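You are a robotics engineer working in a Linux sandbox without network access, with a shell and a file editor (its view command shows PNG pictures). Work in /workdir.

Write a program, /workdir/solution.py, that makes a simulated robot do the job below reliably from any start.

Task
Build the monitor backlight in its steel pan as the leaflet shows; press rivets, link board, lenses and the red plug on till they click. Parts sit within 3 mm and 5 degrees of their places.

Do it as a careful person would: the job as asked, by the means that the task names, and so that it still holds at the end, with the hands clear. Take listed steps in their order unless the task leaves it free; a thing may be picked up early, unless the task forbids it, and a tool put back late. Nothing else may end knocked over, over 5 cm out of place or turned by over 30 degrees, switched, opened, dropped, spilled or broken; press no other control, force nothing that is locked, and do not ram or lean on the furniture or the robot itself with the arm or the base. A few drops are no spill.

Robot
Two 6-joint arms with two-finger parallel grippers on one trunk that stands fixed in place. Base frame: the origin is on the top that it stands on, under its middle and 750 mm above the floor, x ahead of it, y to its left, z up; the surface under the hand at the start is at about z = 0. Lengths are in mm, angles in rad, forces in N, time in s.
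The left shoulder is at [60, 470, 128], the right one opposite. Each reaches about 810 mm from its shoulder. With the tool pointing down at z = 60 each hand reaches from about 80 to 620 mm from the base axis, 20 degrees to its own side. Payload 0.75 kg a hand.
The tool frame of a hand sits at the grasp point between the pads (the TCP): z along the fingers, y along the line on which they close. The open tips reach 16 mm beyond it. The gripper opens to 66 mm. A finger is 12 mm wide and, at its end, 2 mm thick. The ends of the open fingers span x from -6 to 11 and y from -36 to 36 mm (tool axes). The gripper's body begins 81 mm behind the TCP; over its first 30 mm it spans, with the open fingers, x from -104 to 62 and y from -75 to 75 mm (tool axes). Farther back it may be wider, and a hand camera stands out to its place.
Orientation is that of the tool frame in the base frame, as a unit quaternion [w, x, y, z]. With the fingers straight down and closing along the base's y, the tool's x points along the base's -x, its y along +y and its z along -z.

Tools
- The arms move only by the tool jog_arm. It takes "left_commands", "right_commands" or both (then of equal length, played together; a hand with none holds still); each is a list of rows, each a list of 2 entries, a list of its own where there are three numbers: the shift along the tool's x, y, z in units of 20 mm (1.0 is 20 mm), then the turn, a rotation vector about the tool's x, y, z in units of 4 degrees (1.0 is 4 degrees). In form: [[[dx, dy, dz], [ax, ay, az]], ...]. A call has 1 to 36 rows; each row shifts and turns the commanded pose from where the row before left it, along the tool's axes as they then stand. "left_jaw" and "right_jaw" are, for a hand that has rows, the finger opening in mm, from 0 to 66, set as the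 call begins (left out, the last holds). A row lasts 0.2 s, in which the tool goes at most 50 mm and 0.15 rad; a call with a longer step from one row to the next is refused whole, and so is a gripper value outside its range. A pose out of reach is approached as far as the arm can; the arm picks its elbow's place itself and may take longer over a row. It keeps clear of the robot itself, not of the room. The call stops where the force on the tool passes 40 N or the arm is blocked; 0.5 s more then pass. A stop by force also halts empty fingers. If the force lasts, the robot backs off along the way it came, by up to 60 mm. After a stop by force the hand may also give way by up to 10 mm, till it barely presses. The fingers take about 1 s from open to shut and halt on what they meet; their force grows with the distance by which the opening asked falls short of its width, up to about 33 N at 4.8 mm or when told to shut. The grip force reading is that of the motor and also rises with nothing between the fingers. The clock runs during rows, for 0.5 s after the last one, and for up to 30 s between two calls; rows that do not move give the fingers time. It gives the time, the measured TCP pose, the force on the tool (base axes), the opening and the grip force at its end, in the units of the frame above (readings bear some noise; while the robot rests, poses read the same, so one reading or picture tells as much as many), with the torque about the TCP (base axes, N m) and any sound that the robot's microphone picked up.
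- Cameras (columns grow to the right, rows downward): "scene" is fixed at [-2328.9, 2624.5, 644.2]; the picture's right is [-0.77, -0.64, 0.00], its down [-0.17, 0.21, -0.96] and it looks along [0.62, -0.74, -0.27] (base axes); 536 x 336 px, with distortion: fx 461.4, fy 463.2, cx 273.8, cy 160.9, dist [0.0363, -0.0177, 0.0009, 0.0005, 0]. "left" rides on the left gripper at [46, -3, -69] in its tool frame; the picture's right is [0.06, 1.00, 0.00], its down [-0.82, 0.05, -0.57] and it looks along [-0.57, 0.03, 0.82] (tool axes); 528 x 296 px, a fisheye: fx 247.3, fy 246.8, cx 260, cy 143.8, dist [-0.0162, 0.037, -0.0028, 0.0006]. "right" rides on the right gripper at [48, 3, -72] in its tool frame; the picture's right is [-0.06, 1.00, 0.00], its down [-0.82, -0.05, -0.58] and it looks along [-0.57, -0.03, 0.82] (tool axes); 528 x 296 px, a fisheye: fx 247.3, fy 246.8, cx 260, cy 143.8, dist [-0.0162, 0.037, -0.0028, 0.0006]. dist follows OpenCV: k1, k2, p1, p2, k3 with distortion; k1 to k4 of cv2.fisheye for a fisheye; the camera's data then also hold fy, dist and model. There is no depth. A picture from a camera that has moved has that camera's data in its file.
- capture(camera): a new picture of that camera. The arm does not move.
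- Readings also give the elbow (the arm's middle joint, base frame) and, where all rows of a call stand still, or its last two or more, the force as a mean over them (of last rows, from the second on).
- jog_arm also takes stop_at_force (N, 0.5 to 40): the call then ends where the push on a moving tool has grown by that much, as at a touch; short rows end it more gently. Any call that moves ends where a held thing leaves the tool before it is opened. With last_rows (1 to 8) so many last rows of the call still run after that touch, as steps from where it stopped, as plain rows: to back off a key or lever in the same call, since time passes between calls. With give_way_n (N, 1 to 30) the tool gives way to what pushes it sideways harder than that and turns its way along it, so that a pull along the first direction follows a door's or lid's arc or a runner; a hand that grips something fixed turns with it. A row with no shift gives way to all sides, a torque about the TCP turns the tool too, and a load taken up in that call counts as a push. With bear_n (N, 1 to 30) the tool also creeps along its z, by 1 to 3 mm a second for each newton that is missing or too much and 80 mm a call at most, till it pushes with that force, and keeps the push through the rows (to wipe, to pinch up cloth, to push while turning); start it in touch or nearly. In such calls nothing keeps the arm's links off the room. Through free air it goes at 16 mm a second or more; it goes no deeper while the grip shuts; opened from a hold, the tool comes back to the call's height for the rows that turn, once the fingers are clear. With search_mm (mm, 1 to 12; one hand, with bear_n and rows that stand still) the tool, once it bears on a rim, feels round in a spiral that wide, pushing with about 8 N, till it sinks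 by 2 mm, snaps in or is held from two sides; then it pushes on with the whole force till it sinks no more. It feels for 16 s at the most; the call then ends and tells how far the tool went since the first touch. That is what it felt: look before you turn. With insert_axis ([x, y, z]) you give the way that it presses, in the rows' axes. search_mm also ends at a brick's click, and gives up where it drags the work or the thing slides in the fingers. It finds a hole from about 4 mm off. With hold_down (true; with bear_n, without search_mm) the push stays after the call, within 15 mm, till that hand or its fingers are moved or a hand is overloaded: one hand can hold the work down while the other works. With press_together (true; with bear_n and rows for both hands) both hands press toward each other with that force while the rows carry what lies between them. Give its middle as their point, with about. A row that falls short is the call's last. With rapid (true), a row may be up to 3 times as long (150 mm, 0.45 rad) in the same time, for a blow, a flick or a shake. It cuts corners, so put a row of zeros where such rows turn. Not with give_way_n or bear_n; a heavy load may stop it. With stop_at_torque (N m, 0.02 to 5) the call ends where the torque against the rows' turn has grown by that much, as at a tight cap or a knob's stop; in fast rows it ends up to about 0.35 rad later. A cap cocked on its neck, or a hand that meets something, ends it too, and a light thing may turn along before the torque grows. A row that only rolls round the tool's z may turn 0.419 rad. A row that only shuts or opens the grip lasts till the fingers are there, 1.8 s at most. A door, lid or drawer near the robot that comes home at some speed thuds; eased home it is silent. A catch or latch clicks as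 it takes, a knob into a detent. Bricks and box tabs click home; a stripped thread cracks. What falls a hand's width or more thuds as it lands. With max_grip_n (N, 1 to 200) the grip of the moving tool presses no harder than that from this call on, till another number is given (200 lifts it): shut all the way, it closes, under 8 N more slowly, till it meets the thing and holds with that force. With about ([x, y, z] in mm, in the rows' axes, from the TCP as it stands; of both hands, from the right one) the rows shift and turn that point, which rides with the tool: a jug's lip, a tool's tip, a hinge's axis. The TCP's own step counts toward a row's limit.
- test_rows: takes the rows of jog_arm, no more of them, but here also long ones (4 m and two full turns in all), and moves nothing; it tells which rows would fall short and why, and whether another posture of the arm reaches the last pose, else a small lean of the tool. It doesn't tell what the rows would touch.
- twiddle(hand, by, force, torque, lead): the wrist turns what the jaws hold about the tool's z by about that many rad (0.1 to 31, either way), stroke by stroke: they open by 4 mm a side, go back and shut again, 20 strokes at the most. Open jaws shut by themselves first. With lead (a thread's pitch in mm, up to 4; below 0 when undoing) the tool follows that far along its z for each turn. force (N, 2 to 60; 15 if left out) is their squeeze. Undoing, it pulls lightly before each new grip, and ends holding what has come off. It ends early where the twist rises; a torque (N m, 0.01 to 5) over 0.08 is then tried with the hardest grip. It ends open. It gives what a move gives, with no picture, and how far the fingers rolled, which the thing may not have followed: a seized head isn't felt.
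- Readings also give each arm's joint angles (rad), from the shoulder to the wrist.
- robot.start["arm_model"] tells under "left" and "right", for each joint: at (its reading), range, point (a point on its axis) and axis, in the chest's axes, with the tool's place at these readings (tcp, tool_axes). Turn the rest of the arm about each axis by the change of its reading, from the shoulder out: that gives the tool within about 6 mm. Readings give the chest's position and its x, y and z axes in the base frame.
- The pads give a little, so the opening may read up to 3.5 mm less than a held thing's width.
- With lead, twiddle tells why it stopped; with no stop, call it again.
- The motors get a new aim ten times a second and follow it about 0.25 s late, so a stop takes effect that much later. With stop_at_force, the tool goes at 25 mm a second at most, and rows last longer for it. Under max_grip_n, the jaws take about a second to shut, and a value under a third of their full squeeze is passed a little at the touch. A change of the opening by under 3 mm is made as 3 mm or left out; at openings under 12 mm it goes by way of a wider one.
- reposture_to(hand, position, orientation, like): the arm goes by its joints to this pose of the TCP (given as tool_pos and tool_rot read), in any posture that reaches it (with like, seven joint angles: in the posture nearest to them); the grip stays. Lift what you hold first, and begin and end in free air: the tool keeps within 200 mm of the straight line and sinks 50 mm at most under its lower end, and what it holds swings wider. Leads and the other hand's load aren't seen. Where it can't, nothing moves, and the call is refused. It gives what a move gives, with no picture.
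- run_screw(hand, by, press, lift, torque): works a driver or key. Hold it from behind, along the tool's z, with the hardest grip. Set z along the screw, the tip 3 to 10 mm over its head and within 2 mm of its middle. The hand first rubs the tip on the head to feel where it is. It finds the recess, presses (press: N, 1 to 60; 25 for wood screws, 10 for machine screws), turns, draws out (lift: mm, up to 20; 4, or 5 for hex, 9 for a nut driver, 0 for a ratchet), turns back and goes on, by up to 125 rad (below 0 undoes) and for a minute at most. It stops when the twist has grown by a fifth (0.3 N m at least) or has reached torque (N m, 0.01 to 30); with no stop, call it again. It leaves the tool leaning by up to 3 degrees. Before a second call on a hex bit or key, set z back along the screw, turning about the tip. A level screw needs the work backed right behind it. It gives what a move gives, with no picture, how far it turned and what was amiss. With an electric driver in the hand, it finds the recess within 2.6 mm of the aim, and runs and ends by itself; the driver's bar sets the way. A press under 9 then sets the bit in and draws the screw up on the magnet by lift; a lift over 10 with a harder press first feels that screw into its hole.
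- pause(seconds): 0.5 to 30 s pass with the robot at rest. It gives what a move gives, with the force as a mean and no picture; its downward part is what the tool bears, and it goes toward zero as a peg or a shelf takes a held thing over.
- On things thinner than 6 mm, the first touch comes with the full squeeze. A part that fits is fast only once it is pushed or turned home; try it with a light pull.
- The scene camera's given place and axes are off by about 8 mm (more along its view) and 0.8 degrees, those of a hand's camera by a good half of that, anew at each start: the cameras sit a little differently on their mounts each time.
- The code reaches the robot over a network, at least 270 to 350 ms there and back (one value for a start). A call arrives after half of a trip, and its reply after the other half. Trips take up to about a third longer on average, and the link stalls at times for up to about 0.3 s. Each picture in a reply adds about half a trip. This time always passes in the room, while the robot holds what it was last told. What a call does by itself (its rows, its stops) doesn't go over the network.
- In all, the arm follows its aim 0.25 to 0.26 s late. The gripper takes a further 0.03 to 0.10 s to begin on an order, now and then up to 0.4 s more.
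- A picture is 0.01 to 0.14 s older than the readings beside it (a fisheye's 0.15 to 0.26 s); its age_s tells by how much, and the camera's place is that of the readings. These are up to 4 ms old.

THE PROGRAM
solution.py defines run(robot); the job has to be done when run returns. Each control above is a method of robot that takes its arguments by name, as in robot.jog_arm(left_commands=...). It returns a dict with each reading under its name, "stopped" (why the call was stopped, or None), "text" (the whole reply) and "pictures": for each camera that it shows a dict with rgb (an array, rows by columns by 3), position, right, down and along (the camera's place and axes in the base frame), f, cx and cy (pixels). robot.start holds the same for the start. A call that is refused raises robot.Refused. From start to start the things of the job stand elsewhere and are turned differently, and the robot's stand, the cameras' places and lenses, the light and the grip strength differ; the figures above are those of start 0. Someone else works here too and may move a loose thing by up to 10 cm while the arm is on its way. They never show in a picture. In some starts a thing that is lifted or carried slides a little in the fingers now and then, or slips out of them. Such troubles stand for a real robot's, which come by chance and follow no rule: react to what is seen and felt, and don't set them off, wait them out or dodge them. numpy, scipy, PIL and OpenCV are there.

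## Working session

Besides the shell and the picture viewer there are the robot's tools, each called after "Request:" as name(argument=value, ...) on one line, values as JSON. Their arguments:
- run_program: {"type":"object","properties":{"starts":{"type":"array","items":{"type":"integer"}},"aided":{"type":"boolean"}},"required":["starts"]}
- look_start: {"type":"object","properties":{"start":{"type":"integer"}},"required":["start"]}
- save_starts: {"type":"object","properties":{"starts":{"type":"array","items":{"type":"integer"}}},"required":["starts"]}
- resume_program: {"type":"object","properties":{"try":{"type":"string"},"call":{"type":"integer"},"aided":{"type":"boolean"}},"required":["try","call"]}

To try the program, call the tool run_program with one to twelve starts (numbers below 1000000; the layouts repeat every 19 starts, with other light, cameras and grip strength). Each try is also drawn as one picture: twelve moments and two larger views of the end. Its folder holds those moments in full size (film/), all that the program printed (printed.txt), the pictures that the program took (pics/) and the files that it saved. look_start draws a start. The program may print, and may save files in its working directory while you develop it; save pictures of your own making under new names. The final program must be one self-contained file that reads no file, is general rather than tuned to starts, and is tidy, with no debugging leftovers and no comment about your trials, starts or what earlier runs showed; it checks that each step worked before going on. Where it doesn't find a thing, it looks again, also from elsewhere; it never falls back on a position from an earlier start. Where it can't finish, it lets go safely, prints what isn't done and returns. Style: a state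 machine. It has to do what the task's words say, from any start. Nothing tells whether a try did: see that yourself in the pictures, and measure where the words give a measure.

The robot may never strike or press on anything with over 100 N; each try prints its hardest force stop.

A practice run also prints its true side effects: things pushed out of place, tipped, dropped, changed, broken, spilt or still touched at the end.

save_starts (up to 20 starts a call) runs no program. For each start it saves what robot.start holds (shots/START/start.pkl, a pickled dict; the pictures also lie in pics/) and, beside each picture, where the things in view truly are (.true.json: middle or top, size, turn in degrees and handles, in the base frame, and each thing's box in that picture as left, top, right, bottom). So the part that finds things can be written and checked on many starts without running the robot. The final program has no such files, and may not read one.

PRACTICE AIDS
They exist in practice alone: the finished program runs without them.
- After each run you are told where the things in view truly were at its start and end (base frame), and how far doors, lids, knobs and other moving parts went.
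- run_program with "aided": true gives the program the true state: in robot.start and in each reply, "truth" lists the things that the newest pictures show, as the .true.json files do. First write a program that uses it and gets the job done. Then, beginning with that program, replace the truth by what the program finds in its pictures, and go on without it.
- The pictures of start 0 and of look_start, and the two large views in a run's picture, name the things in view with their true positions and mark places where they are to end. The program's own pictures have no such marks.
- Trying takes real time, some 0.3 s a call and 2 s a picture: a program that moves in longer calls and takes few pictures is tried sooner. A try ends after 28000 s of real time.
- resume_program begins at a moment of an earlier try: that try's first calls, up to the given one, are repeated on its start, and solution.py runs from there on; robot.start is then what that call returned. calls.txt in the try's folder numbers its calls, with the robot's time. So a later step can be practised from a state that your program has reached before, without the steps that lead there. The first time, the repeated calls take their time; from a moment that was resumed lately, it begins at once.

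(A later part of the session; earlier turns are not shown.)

```bash
cd /workdir; cat src/d_arm.py src/e_move.py src/f_cell.py
```

```text
from c_shapes import *
# ---------------------------------------------------------------- one arm: geometry and its errors

UPPER_ARM, FOREARM, WRIST = np.array([59.55, 0, 300.0]), 300.0, 199.7
TOOL = rot(EY * np.pi / 2)
TIP = pose((3.4, 0, 15.5))              # between the fingers' ends, seen from the TCP
FOCUS = pose((0, 0, 100))               # ahead of a camera, where its errors are measured
READING_COVER = np.diag(np.array([0.15, 0.15, 0.15, 0.0012, 0.0012, 0.0012]) ** 2)
JOINT_LOW = np.array([-3.0, -1.7, 0.42, -2.9, 0.2, -3.0])
JOINT_HIGH = np.array([3.0, 1.18, 3.0, 2.9, 2.15, 3.0])


class Kinematics:
    """Joint angles to fingertips in the kit's frame, with the errors that pictures have revealed."""

    def __init__(self, side):
        self.side, self.sign = side, -1.0 if side == "left" else 1.0
        self.shoulder = np.array([60, -470 * self.sign, 128])
        self.offsets, self.base = np.zeros(6), np.eye(4)
        along = unit([-0.579, -0.0345 * self.sign, 0.8147])
        across = unit(np.cross(along, np.cross([-0.0602 * self.sign, 0.998, 0], along)))
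        self.camera = self.mount = pose((48, 0, -88), np.c_[across, np.cross(along, across), along])
        self.mount_weight = np.diag(1 / np.array([6, 6, 6, 0.01, 0.01, 0.01]) ** 2)
        self.sightings, self.cover = [], np.eye(18)

    def chain(self, q):
        """The joints' axes, a point on each, and the TCP, all in the base frame."""
        s = self.sign
        first = about(2, s * q[0])
        second = first @ about(1, q[1])
        third = second @ about(1, q[2] - np.pi / 2)
        fourth = third @ about(0, s * q[3])
        fifth = fourth @ about(1, q[4])
        elbow = self.shoulder + second @ UPPER_ARM
        wrist = elbow + third[:, 0] * FOREARM
        axes = np.array([s * EZ, first[:, 1], first[:, 1], s * third[:, 0], fourth[:, 1], s * fifth[:, 0]])
        points = np.array([self.shoulder, self.shoulder, elbow, wrist, wrist, wrist])
        return axes, points, pose(wrist + fifth[:, 0] * WRIST, fifth @ about(0, s * q[5]) @ TOOL)

    def solve(self, tcp):
        """The joint angles for TCP poses in the base frame; the arm is stretched where one is too far."""
        to = tcp[..., :3, 3] - tcp[..., :3, 2] * WRIST - self.shoulder
        upper, skew, span = norm(UPPER_ARM), np.arctan2(UPPER_ARM[0], UPPER_ARM[2]), np.linalg.norm(to, axis=-1)
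        lift = np.arccos(np.clip((upper ** 2 + span ** 2 - FOREARM ** 2) / (2 * upper * span), -1, 1))
        fold = np.arccos(np.clip((upper ** 2 + FOREARM ** 2 - span ** 2) / (2 * upper * FOREARM), -1, 1))
        turn = np.arctan2(to[..., 1], to[..., 0])
        shoulder = np.arctan2(np.hypot(to[..., 0], to[..., 1]), to[..., 2]) - lift - skew
        elbow = np.pi - fold + skew
        rest = about(1, np.pi / 2 - shoulder - elbow) @ about(2, -turn) @ tcp[..., :3, :3] @ TOOL.T
        return np.stack([self.sign * turn, shoulder, elbow,
                         self.sign * np.arctan2(rest[..., 1, 0], -rest[..., 2, 0]),
                         np.arccos(np.clip(rest[..., 0, 0], -1, 1)),
                         self.sign * np.arctan2(rest[..., 0, 1], rest[..., 0, 2])], -1)

    def tip_at(self, q):
        return self.base @ self.chain(q + self.offsets)[2] @ TIP

    def joints_for(self, tip):
        return self.solve(inv(self.base) @ tip @ inv(TIP)) - self.offsets

    def slopes(self, q, point):
        """How a point that rides on the hand shifts, and how the hand turns, with each joint."""
        axes, points, _ = self.chain(q + self.offsets)
        axes = axes @ self.base[:3, :3].T
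        return np.r_[np.cross(axes, point - apply(self.base, points)).T, axes.T]

    def view_slopes(self, q):
        """The camera's focus and how it moves with the joints' offsets, the base and the camera's mount."""
        focus = self.tip_at(q) @ self.camera @ FOCUS
        base = np.eye(6)
        base[:3, 3:] = np.cross(np.eye(3), focus[:3, 3]).T
        return focus, np.c_[np.kron(np.eye(2), focus[:3, :3].T) @ np.c_[self.slopes(q, focus[:3, 3]), base], np.eye(6)]

    def calibrate(self, rounds=1):
        """Fits the errors to the sightings: (joint angles, the focus as seen, that pose's covariance)."""
        prior = np.diag(1 / np.r_[0.01, 0.02, 0.02, 0.04, 0.04, 0.06, 500, 500, 3, 0.005, 0.005, 1, np.ones(6)] ** 2)
        prior[12:, 12:] = self.mount_weight
        for _ in range(rounds):
            state = np.r_[self.offsets, 0, 0, self.base[2, 3], rotvec(self.base)[:2], 0,
                          log6(inv(self.mount @ FOCUS) @ self.camera @ FOCUS)]
            information, pull = prior.copy(), -prior @ state
            rows = []
            for q, seen, cover in self.sightings:
                focus, slopes = self.view_slopes(q)
                rows.append((slopes, log6(inv(focus) @ seen), np.linalg.inv(cover + READING_COVER)))
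            misses = np.array([miss @ weight @ miss for _, miss, weight in rows])
            for (slopes, miss, weight), trust in zip(rows, 1 / (1 + misses / max(15, 2 * np.median(misses)))):
                information += trust * slopes.T @ weight @ slopes
                pull += trust * slopes.T @ weight @ miss
            self.cover = np.linalg.inv(information)
            step = self.cover @ pull
            self.offsets = self.offsets + step[:6]
            self.base = exp6(step[6:12]) @ self.base
            self.camera = self.camera @ FOCUS @ exp6(step[12:]) @ inv(FOCUS)
        return misses
from d_arm import *
# ---------------------------------------------------------------- one arm: moving

STIFFNESS = np.array([83.0, 260.0, 230.0, 45.0, 80.0, 10.4]) * 1000     # N mm per rad
SWING = np.array([7, 4, 5, 6, 6, 12]) / 1000        # the least that each joint turns on a precise approach
STILL = [[0, 0, 0], [0, 0, 0]]


class Interrupted(Exception):
    """A move was stopped short, or a held part has left the fingers."""


class Link:
    """The connection to the robot, with its latest readings and the number of clicks that were heard."""

    def __init__(self, robot):
        self.robot, self.readings, self.clicks = robot, dict(robot.start), 0

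    def call(self, name, **arguments):
        try:
            reply = getattr(self.robot, name)(**arguments)
        except self.robot.Refused as refusal:
            raise Interrupted(str(refusal)) from refusal
        self.readings.update({key: value for key, value in reply.items() if key.startswith(("left_", "right_"))})
        self.clicks += str(reply.get("heard")).count("snap")
        return reply


class Arm(Kinematics):
    """Moves the fingertips to poses in the kit's frame, leading each joint by what holds it back.

    A Kalman filter keeps track of that: six frictions, the weight that makes the arm sag, six wandering offsets.
    """

    def __init__(self, side, link):
        super().__init__(side)
        self.link = link
        self.aim = self.learnt_at = self.solve(self.tcp)
        self.drag = np.r_[3.2, 11.5, 9, 2, 3, 5, 8000, np.zeros(6)] / 1000
        self.doubt = np.diag(np.r_[1.2, 2.5, 2.5, 1, 1.5, 1.5, 2500, np.full(6, 3)] / 1000) ** 2
        self.blur, self.colours = 1.0, np.ones(3)       # of its camera
        self.load, self.hold = None, np.eye(4)          # the part that it holds, and that part's pose in the fingers
        self.gripped = 0.0                              # the opening at which it took the part

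    def reading(self, name):
        return self.link.readings[f"{self.side}_{name}"]

    @property
    def tcp(self):
        w, x, y, z = self.reading("tool_rot")
        return pose(self.reading("tool_pos"), Rotation.from_quat([x, y, z, w]).as_matrix())

    @property
    def joints(self):
        return self.solve(self.tcp)

    @property
    def tip(self):
        return self.tip_at(self.joints)

    @property
    def opening(self):
        return float(self.reading("grip_width"))

    @property
    def slipped(self):
        return self.load is not None and self.opening < self.gripped - 3

    def command(self, name, **arguments):
        reply = self.link.call(name, **arguments)
        if reply["stopped"] or "now the measured one" in reply["text"]:
            self.aim = self.joints
            raise Interrupted(reply["stopped"] or "out of reach")

    def send(self, aims, speed=40.0, jaw=None, rest=0):
        """Plays joint aims as rows of tool steps, none of them longer than speed (mm)."""
        rows, reached, last = [], [], self.aim
        for aim in aims:
            count, excess = 0, 2
            while excess > 1:
                count = max(count + 1, int(count * excess))
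                frames = [self.chain(q)[2] for q in np.linspace(last, aim, count + 1)]
                steps = np.array([log6(inv(a) @ b) for a, b in zip(frames, frames[1:])])
                excess = max(np.linalg.norm(steps[:, :3], axis=1).max() / speed,
                             np.linalg.norm(steps[:, 3:], axis=1).max() / 0.14, np.abs(aim - last).max() / count / 0.2)
            rows += [[(step[:3] / 20).tolist(), (step[3:] / (4 * DEG)).tolist()] for step in steps]
            reached += list(np.linspace(last, aim, count + 1)[1:])
            last = aim
        rows, reached = rows + [STILL] * rest, reached + [last] * rest
        options = {} if jaw is None else {f"{self.side}_jaw": float(np.clip(jaw, 0, 66))}
        for first in range(0, len(rows), 36):
            self.command("jog_arm", **{f"{self.side}_commands": rows[first:first + 36]}, **options)
            self.aim = reached[first:first + 36][-1]
        if self.slipped:
            raise Interrupted("the fingers are empty")

    def anchor(self):
        """Makes the robot's aim the one that is kept here, from which rows let it drift."""
        tcp = self.chain(self.aim)[2]
        x, y, z, w = Rotation.from_matrix(tcp[:3, :3]).as_quat().tolist()
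        self.command("reposture_to", hand=self.side, position=tcp[:3, 3].tolist(), orientation=[w, x, y, z],
                     like=list(self.reading("joint angles")))

    def leads(self, q, ways):
        """The matrix that turns the filter's state into each joint's lead; ways are 1, -1 or 0 for at rest."""
        hand = apply(self.tip_at(q), (0, 0, -95))
        return np.c_[np.diag(ways), self.slopes(q, hand)[2] / STIFFNESS, np.eye(6)]

    def scatter(self, q, shift, turn):
        """The covariance of the joints when the fingertips scatter by so many mm and rad."""
        back = np.linalg.pinv(self.slopes(q, self.tip_at(q)[:3, 3]))
        return back @ np.diag(np.repeat([shift, turn], 3) ** 2) @ back.T

    def follow(self, path, **options):
        """Goes through these joint angles."""
        last, aims = self.joints, []
        for q in path:
            lead = self.leads(q, np.sign(q - last) * (np.abs(q - last) > 6e-4)) @ self.drag
            if not aims and np.abs(lead + last - self.aim).max() > 0.008:
                aims.append(self.aim + 0.8 * (lead + last - self.aim))
            aims.append(q + lead)
            last = q
        self.send(aims, **options)

    def rise(self, height, **options):
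        """Moves the fingertips straight up."""
        self.follow(self.joints_for(np.array(line(self.tip, shifted(self.tip, height * EZ), 15))), **options)

    def lower(self, tip, clear=0.0, touching=False, jaw=None):
        """Comes slowly down to a pose, straight from clear above it, with every joint turning one way only."""
        end, near, top = self.joints_for(shifted(tip, np.outer((0, clear, clear + 6), EZ)))
        ways = np.where(end - top > -1e-3, 1, -1)
        top = near - ways * np.maximum((near - top) * ways, SWING)
        below = tip[2, 3] + clear - self.tip[2, 3]
        self.follow([self.joints_for(shifted(self.tip, below * EZ)), top] if below > 1 else [top], jaw=jaw)
        self.anchor()
        kept = np.exp(-np.abs(end - self.learnt_at).max() / 1.2)
        fade = np.r_[np.ones(7), np.full(6, kept)]
        self.drag, self.doubt, self.learnt_at = self.drag * fade, self.doubt * np.outer(fade, fade), end
        self.doubt[7:, 7:] += (1.01 - kept ** 2) * self.scatter(end, 1.2, 0.003)
        leads = self.leads(end, ways)
        self.send([q + leads @ self.drag for q in (near, end)[:1 + (clear > 0)]], speed=4)
        free = self.slopes(end, tip[:3, 3])[:2 if touching else 6]
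        noise = self.scatter(end, 0.35, 0.0023) + np.eye(6) * 0.0008 ** 2
        self.learn(free @ leads, free @ (self.aim - self.joints), free @ noise @ free.T)

    def learn(self, leads, seen, noise):
        miss, cover = seen - leads @ self.drag, leads @ self.doubt @ leads.T + noise
        cover = cover * max(1, miss @ np.linalg.solve(cover, miss) / 25)
        gain = self.doubt @ leads.T @ np.linalg.inv(cover)
        self.drag, self.doubt = self.drag + gain @ miss, self.doubt - gain @ leads @ self.doubt

    def bear(self, force, shifts=((0, 0, 0),)):
        """Pushes down with this force where the fingertips are, swaying by the shifts."""
        aims = []
        for shift in shifts:
            tip = shifted(self.tip, np.array(shift, float))
            q = self.joints_for(tip)
            aims.append(q + self.leads(q, np.zeros(6)) @ self.drag - force * self.slopes(q, tip[:3, 3])[2] / STIFFNESS)
        self.send(aims, speed=10)

    def jaws(self, opening):
        self.send([], jaw=opening, rest=3)
from e_move import *
# ---------------------------------------------------------------- finding the kit


def plan_view(things, half, step):
    """Seen from above: 1 where these things are light, -1 where they are dark."""
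    xs, ys = (np.arange(-n, n + 1, step) for n in half)
    eye = np.array([0, 0, 3000.0])
    points = np.stack(np.broadcast_arrays(xs[:, None], ys, 10.0), -1)
    paint = cast(eye, unit(points.reshape(-1, 3) - eye), things)[2].reshape(points.shape[:2])
    return np.where(PAINT_YUV[paint, 0] > 100, 1.0, -1.0).astype(np.float32)


def guess_kit(pictures, things, step=5.0):
    """Lays the pictures on the table and finds the kit's pattern there. Gives the base's pose in the kit."""
    xs, ys = np.arange(-100, 900, step), np.arange(-750, 750, step)
    points = np.stack(np.broadcast_arrays(xs[:, None], ys, 10.0), -1)
    total, count = np.zeros(points.shape[:2], np.float32), np.zeros(points.shape[:2], np.float32)
    for picture in pictures:
        eye, pixels = picture.frame[:3, 3], picture.project(points)
        rays = unit(points - eye)
        free = cast(eye, rays.reshape(-1, 3), picture.riders())[0].reshape(count.shape) == 0
        seen = picture.inside(pixels) & free & (rays[..., 2] < -0.55)
        light = picture.sample(pixels)[..., 0]
        if seen.any():
            total += seen * np.tanh(4 * np.log((light + 1) / (0.55 * np.percentile(light[seen], 92))))
            count += seen
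    total /= np.maximum(count, 1)
    pattern = np.pad(plan_view(things, (180, 350), step), ((35, 35), (8, 8)))
    middle, best = (np.array(pattern.shape[::-1]) - 1) / 2, (-np.inf, None)
    for turn in np.arange(-40, 41, 4.0):
        turned = cv2.warpAffine(pattern, cv2.getRotationMatrix2D(tuple(middle), turn, 1), pattern.shape[::-1])
        _, score, _, (column, row) = cv2.minMaxLoc(cv2.matchTemplate(total, turned, cv2.TM_CCORR))
        if score > best[0]:
            best = score, pose((xs[row] + middle[1] * step, ys[column] + middle[0] * step, 0), about(2, turn * DEG))
    return inv(best[1])


def fit_camera(picture, things, sigma, stages, most=600):
    """Corrects the picture's pose so that the things fall where they are seen."""
    fit = Fit([picture], things, [], picture.frame @ FOCUS, sigma, stages, spacing=4, most=most)
    picture.frame = inv(fit.motion) @ picture.frame
    return fit


def search_camera(picture, things, guesses, sigma):
    """Like fit_camera, from several rough guesses."""
    tried = []
    for guess in guesses:
        picture.frame = guess
        tried.append((fit_camera(picture, things, sigma, ((6, 5), (3, 5), (2, 4), (1, 3), (1, 2))), picture.frame))
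    fit, picture.frame = max(tried, key=lambda entry: entry[0].support)
    return fit


def fit_mount(arm, pictures):
    """Finds the camera's place on the hand, and its blur, from the open fingers' outlines."""
    lightest = copy.copy(pictures[0])
    lightest.rgb, lightest.own = np.max([p.rgb for p in pictures], 0), []
    lightest.tint(1)
    guesses = [arm.mount @ pose(d) for d in np.r_[[(0, 0, 0)], 7 * np.eye(3), -7 * np.eye(3), [12 * EZ, -12 * EZ]]]
    fit = search_camera(lightest, fingers(arm.opening), guesses, (7, 7, 9, 0.004, 0.004, 0.004))
    fit = fit_camera(lightest, fingers(arm.opening), (3, 3, 3, 0.01, 0.01, 0.01), ((1, 2), (1, 2)))
    if fit.support > 0.4:
        arm.camera = arm.mount = lightest.frame
        arm.mount_weight = np.linalg.inv(2 * fit.cover + np.diag([0.1, 0.1, 0.3, 0.002, 0.002, 0.002]) ** 2)
    return fit.support


def fit_blur(pictures, things):
    blurs, misfits = np.array([0.6, 0.75, 0.9, 1.1, 1.3, 1.55, 1.8]), []
    for blur in blurs:
        for picture in pictures:
            picture.blur = blur
        misfits.append(np.mean(np.log(np.hstack([Profiles(p, things, [], 1, 6, 200).misfit.min(1) for p in pictures]))))
    return float(blurs[np.argmin(misfits)])


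def place_picture(arm, picture):
    """Gives a picture the pose that the arm's readings say, and the fingers that are in its way."""
    picture.frame = arm.tip_at(picture.joints) @ arm.camera
    picture.own = [(solids, inv(arm.camera) @ place) for solids, place in fingers(picture.opening)]


def fit_arm(arm, pictures, things):
    """Calibrates an arm from its first pictures. Gives how many of them agree."""
    arm.base, arm.offsets, arm.sightings = np.eye(4), np.zeros(6), []
    for picture in pictures:
        place_picture(arm, picture)
    arm.base = guess_kit(pictures, things)
    for rough in (True, True, False):
        arm.sightings = []
        for picture in pictures:
            place_picture(arm, picture)
            picture.balance(things)
            turns = np.r_[[(0, 0, 0)], 3 * DEG * np.eye(3)[:2], -3 * DEG * np.eye(3)[:2]] if rough else [(0, 0, 0)]
            fit = search_camera(picture, things, [picture.frame @ pose(rotation=rot(t)) for t in turns],
                                (15, 15, 15, 0.06, 0.06, 0.06) if rough else (3, 3, 3, 0.01, 0.01, 0.01))
            if fit.support > 0.4:
                arm.sightings.append((picture.joints, picture.frame @ FOCUS, 2 * fit.cover))
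        if not arm.sightings:
            return 0
        misses = arm.calibrate(8)
    return int(np.sum(misses < 40))
```

```bash
cd /workdir; cat src/g_parts.py src/h_plan.py
```

```text
from f_cell import *
# ---------------------------------------------------------------- the parts and how they can be held

STEEPEST, FLATTEST = 43 * DEG, -53 * DEG        # how far the hand can lean before it meets the table


def finger_points(depths=(0, 2, 4.5, 7.5, 11, 15, 20, 26, 33, 40)):
    """Points on both shut fingers, and the way in which each moves as they open."""
    one = np.array([(x, y, -d) for d in depths for y in (0.1 * d, 1.6 + 0.445 * d)
                    for x in np.linspace(-4.95 - 0.356 * d, 4.95 + 0.196 * d, 4)])
    points = np.r_[one, one * [1, -1, 1]]
    return points, np.repeat([0.5 * EY, -0.5 * EY], len(one), 0)


def body_points():
    """Points on the rest of the hand and the wrist, from between the fingers' ends."""
    rows = [(26, -60, 55), (-35, -66, 55), (20, -88, 78), (-40, -88, 78), (50, -83, 11), (61, -95, 11),
            (-107, -112, 35), (-118, -130, 35), (-80, -155, 35), (20, -115, 78), (-40, -115, 78)]
    rows += [(x, z, 50) for x in (-45, 45) for z in (-170, -240)]
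    return np.array([(x, y, z) for x, z, half in rows for y in np.linspace(-half, half, 2 + half // 13)], float)


(FINGER_POINTS, FINGER_WAYS), BODY_POINTS = finger_points(), body_points()
BODY = [Solid(BODY_POINTS, "finger", False)]
HAND = Solid(np.r_[BODY_POINTS, FINGER_POINTS + FINGER_WAYS * 66], "finger", False)


class Kind:
    """A kind of part.

    turns: the turns about its z that leave it looking the same (0 for any);
    rests: the turns about its x at which it lies still on a table;
    entry: how far above its seat it is clear of it; engaged: how far above it it stays till it is pressed;
    capture: by how much it may miss its seat and still slide in.
    """

    def __init__(self, name, solids, count, turns, rests, entry=0.0, engaged=0.0, capture=0.0):
        self.name, self.solids, self.count, self.turns = name, solids, count, turns
        self.entry, self.engaged, self.capture = entry, engaged, capture
        self.points = np.vstack([np.linspace(a, b, 2 + int(norm(b - a) / 3))
                                 for s in solids for a, b in s.points[s.edges[s.sharp, :2]]] + [s.points for s in solids])
        self.points = self.points[np.unique(self.points.round(1), axis=0, return_index=True)[1]]
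        self.middle = (self.points.min(0) + self.points.max(0)) / 2
        self.reach = np.linalg.norm(self.points - self.middle, axis=1).max()
        self.rests = [self.lying(about(0, angle * DEG)) for angle in rests]
        self.grasps, self.widths, self.costs = np.zeros((0, 4, 4)), np.zeros(0), np.zeros(0)

    def lying(self, rotation):
        """Its pose with this rotation, its middle over the origin and its lowest point at height 0."""
        middle = rotation @ self.middle
        return pose((-middle[0], -middle[1], -(self.points @ rotation[2]).min()), rotation)

    def allow(self, heading, width, across, heights, leans, cost=0.0, deepest=4.0, at=0.0, avoid=(), floors=None):
        """Adds grasps on two faces width apart. Each goes as deep as the table and the part itself let it."""
        frame = about(2, heading)
        patch = np.array([(at + x, 0, z) for x in np.linspace(-across, across, 13)
                          for z in np.linspace(*heights, 15)]) @ frame.T
        fingers_open = FINGER_POINTS + FINGER_WAYS * (width + 2.5)
        for lean in leans:
            rotation = pointing(heading, lean * DEG)
            under = [rest for rest in (self.rests if floors is None else floors) if rest[2, :3] @ rotation[:, 2] < -0.6]
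            options = []
            for side in np.arange(-4, 4.1, 1.0):
                for depth in np.arange(deepest, -5, -0.5):
                    tip = pose(patch.mean(0) + rotation @ (side, 0, depth), rotation)
                    points = apply(tip, fingers_open)
                    if (all(apply(rest, points)[:, 2].min() > 1.2 for rest in under)
                            and all(solid.distance(points).min() > 0.9 for solid in self.solids + list(avoid))):
                        x, _, z = apply(inv(tip), patch).T
                        covered = np.mean((z < -0.7) & (x < 4.2 - 0.196 * z) & (x > -4.2 + 0.356 * z))
                        options.append((0.15 / (covered + 0.01) + 0.03 * abs(side), len(options), tip))
                        break
            if options and min(options)[0] < 1.6:
                self.grasps = np.r_[self.grasps, [min(options)[2]]]
                self.widths, self.costs = np.r_[self.widths, width], np.r_[self.costs, cost + min(options)[0]]

    def equals(self, place):
        """The poses that look the same as this one; of a round part that lies, those with a level y."""
        if self.turns:
            return place @ turned(2, np.arange(self.turns) * 2 * np.pi / self.turns)
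        level = np.arctan2(place[2, 1], place[2, 0])
        return place @ turned(2, level + np.arange(24) * np.pi / 12)


PAN = Kind("pan", pan_shape(), 1, 1, ())
BAR = Kind("light bar", bar_shape(), 2, 1, (0,), 6.3, 0.0, 0.8)
RIVET = Kind("rivet", rivet_shape(), 2, 0, (90, 180), 7.0, 3.7, 0.6)
LINK = Kind("link board", link_shape(), 1, 2, (0, 63.4, 105), 5.6, 1.1, 1.0)
LENS = Kind("lens", lens_shape(), 6, 0, (0, 90, 180), 3.1, 1.2, 1.6)
PLUG = Kind("plug", plug_shape(), 1, 1, (90, -90, 180), 6.8, 3.8, 0.9)
CORD_ROOT = Solid([(x, 2.2 * np.cos(t), 6.35 + 2.2 * np.sin(t)) for x in (8.9, 16) for t in np.arange(8) * np.pi / 4],
                  "red")


def list_grasps():
    every, upper = range(-180, 180, 10), range(-90, 91, 10)
    for heading in (np.pi / 2, -np.pi / 2):
        for at in (18.0, -37.0):
            BAR.allow(heading, 18.4, 4, (0, 3), range(-20, 21, 10), 0.2 * (at < 0), 2.8, at * np.sign(heading), floors=[])
    for kind, width, heights in ((RIVET, 11.6, (0.3, 8.7)), (LENS, 16.8, (0.3, 7.0))):
        kind.allow(0, width, 0, heights, every,
                   floors=[np.eye(4)] + [rest @ turned(2, a) for rest in kind.rests for a in (np.pi / 2, -np.pi / 2)])
    LINK.allow(0, 10.8, 9, (2, 9.7), range(-40, 41, 10))
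    LINK.allow(np.pi / 2, 18.2, 5.3, (2, 9.7), upper, 0.3,
               floors=[rest @ turned(2, a) for rest in LINK.rests for a in (0, np.pi)])
    for heading in (0, np.pi):
        PLUG.allow(heading, 11.0, 8.9, (0, 12.7), range(-40, 41, 10), avoid=[CORD_ROOT], floors=[np.eye(4)])
        PLUG.allow(heading + np.pi / 2, 17.8, 5.5, (0, 12.7), every, avoid=[CORD_ROOT], floors=[np.eye(4)] + PLUG.rests)


list_grasps()


class Part:
    def __init__(self, kind, place, seated=False):
        self.kind, self.place, self.seated = kind, place, seated
        self.home = False           # it has clicked, or gave no further under a firm push at its seat's height
        self.shunned = []           # (hand, pose of the fingers) of the grasps that went wrong

    @property
    def middle(self):
        return apply(self.place, self.kind.middle)

    @property
    def thing(self):
        return self.kind.solids, self.place

    @property
    def in_pan(self):
        return bool(np.all(np.abs(apply(self.place, self.kind.points)[:, :2]) < (68, 115), 1).any())


class Seat:
    """Where a part belongs, on the part in another seat."""

    def __init__(self, kind, on, position, part=None):
        self.kind, self.on, self.position, self.part = kind, on, position, part

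    @property
    def place(self):
        place = self.on.part.place @ pose(self.position)
        return place if place[0, 0] > 0 else place @ turned(2, np.pi)

    @property
    def drawn(self):
        """Its pose if all that bears it sat exactly as drawn."""
        return self.on.drawn @ pose(self.position) if self.on else self.part.place

    def like(self, place):
        """The seat's pose, turned about its z to be as near to this pose as the part's shape allows."""
        between = self.place[:3, :3].T @ place[:3, :3]
        turn = np.arctan2(between[1, 0] - between[0, 1], between[0, 0] + between[1, 1])
        return self.place @ turned(2, turn - wrap(turn, 2 * np.pi / self.kind.turns) if self.kind.turns else turn)

    def holds(self, place):
        """Whether a part with this pose is in the seat, pressed home or not."""
        off = inv(self.like(place)) @ place
        corners = apply(off, self.kind.points) - self.kind.points
        return bool(np.linalg.norm(corners[:, :2], axis=1).max() < 2.6 and corners[:, 2].min() > -2.6
                    and corners[:, 2].max() < max(self.kind.engaged + 1.7, 2.6))


def list_seats(pan):
    """The seats in the leaflet's order; of the lenses, those that are hardest to reach come first."""
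    jig = Seat(PAN, None, (0, 0, 0), pan)
    bars = [Seat(BAR, jig, (x, 0, BAR_LEVEL)) for x in (RIB_X, -RIB_X)]
    link = Seat(LINK, jig, (0, BLADE_Y, 25))
    return (bars + [Seat(RIVET, bar, (0, BOSS_Y, 3)) for bar in bars] + [link]
            + [Seat(LENS, bar, (0, y, 3)) for y in LED_YS for bar in bars] + [Seat(PLUG, link, (0, 0, 9.8))])
from g_parts import *
# ---------------------------------------------------------------- planning grasps and ways

TRAVEL = 58.0           # the fingertips' height between places
WALL = -575.0           # how far to the right the upper arm may swing
REGRASP = 4.0           # the cost of putting a part down on the way
SPOTS = [(-120, y) for y in range(-250, 131, 50)] + [(x, y) for x in (-60, 0, 60, 110) for y in (-165, -210, -280)]
PLUG_SPOTS = [(40, 148), (80, 148), (115, 145), (110, 110), (115, 70), (115, 40)]


class Ground:
    """The height of things as seen from above, in cells of a millimetre, also widened by some margins."""
    CORNER, SIZE = np.array([-420, -660]), np.array([800, 1320])

    def __init__(self, things=(), under=None):
        self.heights = np.zeros(self.SIZE, np.float32) if under is None else under.heights.copy()
        self.widened = {}
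        for solids, place in things:
            for solid in solids:
                self.add(solid, place)

    def add(self, solid, place):
        corners = apply(place, solid.points)[:, :2] - self.CORNER
        low, high = (np.clip(v, 0, self.SIZE).astype(int) for v in (corners.min(0), corners.max(0) + 2))
        xs, ys = (np.arange(low[k], high[k]) + self.CORNER[k] for k in (0, 1))
        top, bottom = np.full((len(xs), len(ys)), np.inf), -np.inf
        for plane in solid.planes:
            normal = place[:3, :3] @ plane[:3]
            level = normal @ place[:3, 3] - plane[3] - normal[0] * xs[:, None] - normal[1] * ys
            if normal[2] > -1e-4:
                top = np.minimum(top, level / max(normal[2], 1e-4))
            else:
                bottom = np.maximum(bottom, level / normal[2])
        patch = self.heights[low[0]:high[0], low[1]:high[1]]
        patch[:] = np.maximum(patch, np.where(top >= bottom, top, 0))

    def height(self, points, margin=0):
        if margin not in self.widened:
            disc = cv2.getStructuringElement(cv2.MORPH_ELLIPSE, (2 * margin + 1,) * 2)
            self.widened[margin] = cv2.dilate(self.heights, disc)
        cells = np.clip((points[..., :2] - self.CORNER + 0.5).astype(int), 0, self.SIZE - 1)
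        return self.widened[margin][cells[..., 0], cells[..., 1]]

    def gap(self, points, margin):
        """How high the lowest of the points is above what lies within the margin of it."""
        return (points[..., 2] - self.height(points, margin)).min(-1)


def surroundings(arms):
    """Room that is not the hands': the leaflet and cartons behind the kit, the wall, and the robot's stand."""
    leaflet = Solid([(x, y, z) for x, z in ((168, 0), (380, 0), (380, 292)) for y in (-216, 236)], "white")
    things = [([leaflet, box((255, 380), (-660, 660), (0, 90), "any"), box((-420, 380), (-660, -620), (0, 900), "any"),
                box((-130, 150), (345, 660), (0, 85), "any")], np.eye(4))]
    for arm in arms:
        x, y, _ = arm.shoulder
        things.append(([box((x - 105, x + 105), (y - 105, y + 105), (0, 50), "any"),
                        box((x - 70, x + 70), (y - 70, y + 70), (0, 175), "any"),
                        box((-100, 90), (-470, 470), (0, 30), "any"), box((-60, 45), (-70, 70), (0, 900), "any")],
                       arm.base))
    return things


def raised(tips, height=TRAVEL):
    return shifted(tips, np.maximum(height - tips[..., 2, 3], 12)[..., None] * EZ)


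def strain(arm, tips):
    """How awkward these poses are for the arm; infinite where it cannot take them."""
    q = arm.joints_for(tips)
    corner = apply(arm.base, arm.shoulder + 300 * np.sin(q[..., 1, None]) * about(2, arm.sign * q[..., 0])[..., 0])
    cost = (3 * np.maximum(0.95 - q[..., 2], 0) + 3 * np.maximum(0.6 - q[..., 4], 0)
            + 3 * np.maximum(q[..., 4] - 1.95, 0) + 0.12 * q[..., 3] ** 2 + 0.04 * q[..., 5] ** 2
            + 0.03 * np.maximum(WALL + 20 - corner[..., 1], 0))
    return np.where(np.all((q > JOINT_LOW) & (q < JOINT_HIGH), -1) & (corner[..., 1] > WALL), cost, np.inf)


def rate_hand(arm, ground, tips):
    """The cost of coming straight down to each of these poses, leaving aside what the fingers meet."""
    costs = np.full(tips.shape[:-2], np.inf)
    lean = np.arctan2(tips[..., 2, 0], -tips[..., 2, 2])
    able = (lean < STEEPEST) & (lean > FLATTEST) & (np.abs(tips[..., 2, 1]) < 0.3)
    some = tips[able]
    above = raised(some)
    cost = np.maximum(strain(arm, some), strain(arm, above)) + 0.7 * lean[able] ** 2 + 20 * some[:, 2, 1] ** 2
    cost[np.abs(arm.joints_for(some) - arm.joints_for(above)).max(-1, initial=0) > 0.6] = np.inf
    near = np.isfinite(cost)
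    gap = ground.gap(spread_out(some[near], BODY_POINTS), 8)
    cost[near] += np.where(gap > 3, 0.06 * np.maximum(18 - gap, 0), np.inf)
    costs[able] = cost
    return costs


def finger_gap(ground, tips, openings, margin):
    return ground.gap(spread_out(tips, FINGER_POINTS + FINGER_WAYS * openings[..., None, None]), margin)


class Options:
    """For each grasp of a part that lies in a given way: its cost to one arm, and the best pose of the fingers."""

    def __init__(self, arm, kind, place, ground, fingers_too=True, own=None, cord=None):
        tips = kind.equals(place)[:, None] @ kind.grasps
        costs = rate_hand(arm, ground, tips)
        openings = np.broadcast_to(kind.widths + 7, costs.shape).copy()
        able = np.isfinite(costs)
        if fingers_too and able.any():
            some, shut, cost = tips[able], openings[able] - 7, costs[able]
            cost += np.where(finger_gap(ground, some, shut, 1) > 0.3, 0, np.inf)
            tried = []
            for spare, price in ((13, 0.0), (9, 0.15), (6, 0.4)):
                tried.append(price + np.where(finger_gap(own or ground, some, shut + spare, 1) > 0.3, 0, np.inf)
                             + 0.6 * (finger_gap(ground, some, shut + spare, 3) < 0.3)
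                             + sum(0.1 * np.clip(-finger_gap(cord, some, shut + gap, 2), 0, 12)
                                   for gap in (2, spare) if cord))
            costs[able], openings[able] = cost + np.min(tried, 0), shut + np.array([13, 9, 6])[np.argmin(tried, 0)]
        best = costs.argmin(0), np.arange(len(kind.grasps))
        self.costs, self.tips, self.openings, self.place = costs[best], tips[best], openings[best], place


class Move:
    """One carry: which arm takes the part how, and where it leaves it."""

    def __init__(self, arm, part, grasp, start, end, final, cost):
        self.arm, self.part, self.final, self.cost = arm, part, final, cost
        self.grasp, self.width = part.kind.grasps[grasp], part.kind.widths[grasp]
        self.pick, self.opening, self.release = start.tips[grasp], start.openings[grasp], end.openings[grasp]
        self.target = end.tips[grasp] @ inv(self.grasp)


def spare_places(kind, ground):
    """Ways to lay a part down on free spots of the board; the plug's cord is to point away from the pan."""
    places = []
    for spot in PLUG_SPOTS if kind is PLUG else SPOTS:
        for rest in kind.rests:
            upright = not kind.turns and abs(rest[2, 2]) > 0.9
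            for turn in [0] if upright else np.arange(12) * np.pi / 6:
                place = pose((*spot, BOARD_TOP), about(2, turn)) @ rest
                if (ground.height(apply(place, kind.points), 13).max() < BOARD_TOP + 0.5
                        and (kind is not PLUG or place[0, 0] > -0.1)):
                    places.append(place)
    return places


def plan_move(arms, part, seat, ground, cord=None, direct=True, stops=True):
    """The first carry on the cheapest way to the seat, with stops on the board where one grasp will not do."""
    kind, own = part.kind, Ground([part.thing], ground)
    starts = [Options(arm, kind, part.place, ground, own=own, cord=cord) for arm in arms]
    ends = [Options(arm, kind, seat, ground) for arm in arms]
    first = np.array([start.costs for start in starts]) + kind.costs
    for side, tip in part.shunned:
        for row, arm, start in zip(first, arms, starts):
            row += (arm.side == side) * 2.0 * (np.abs(start.tips[:, :3, :3] - tip[:3, :3]).max((1, 2)) < 0.4)
    last = np.array([end.costs for end in ends])
    total = first + last + (0 if direct else np.inf)
    a, g = np.unravel_index(total.argmin(), total.shape)
    move = Move(arms[a], part, g, starts[a], ends[a], True, total[a, g])
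    places = spare_places(kind, ground) if stops and move.cost > REGRASP + 1 else []
    if places:
        halts = [[Options(arm, kind, place, ground, False) for arm in arms] for place in places]
        costs = np.array([[option.costs for option in halt] for halt in halts])
        onward = (costs + kind.costs + last).min((1, 2))
        for _ in range(2):
            arriving = (costs + onward[:, None, None] + REGRASP).min(0)
            onward = np.minimum(onward, (costs + kind.costs + arriving).min((1, 2)))
        far = np.array([0.002 * norm(place[:3, 3] - part.middle) for place in places])
        total = first + costs + (onward + far)[:, None, None] + REGRASP
        s, a, g = np.unravel_index(total.argmin(), total.shape)
        if total[s, a, g] < move.cost:
            move = Move(arms[a], part, g, starts[a], halts[s][a], False, total[s, a, g])
    return move if np.isfinite(move.cost) else None


class Search:
    """Where a seat is likeliest to be, given the taps that missed it."""
    STEP = 0.2

    def __init__(self, capture):
        xs = np.arange(-4, 4.01, self.STEP)
        self.offsets, self.capture = np.stack(np.meshgrid(xs, xs), -1), capture
        squares = np.sum(self.offsets ** 2, -1)
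        self.odds = np.exp(-0.5 * squares / 0.5 ** 2) + 0.06 * np.exp(-0.5 * squares / 1.4 ** 2)

    def best(self):
        hits = cv2.GaussianBlur(self.odds, (0, 0), np.hypot(0.5 * self.capture, 0.4) / self.STEP)
        return self.offsets[np.unravel_index(hits.argmax(), hits.shape)]

    def missed(self, offset):
        self.odds *= 1 - 0.92 / (1 + (np.linalg.norm(self.offsets - offset, axis=-1) / self.capture) ** 6)
```

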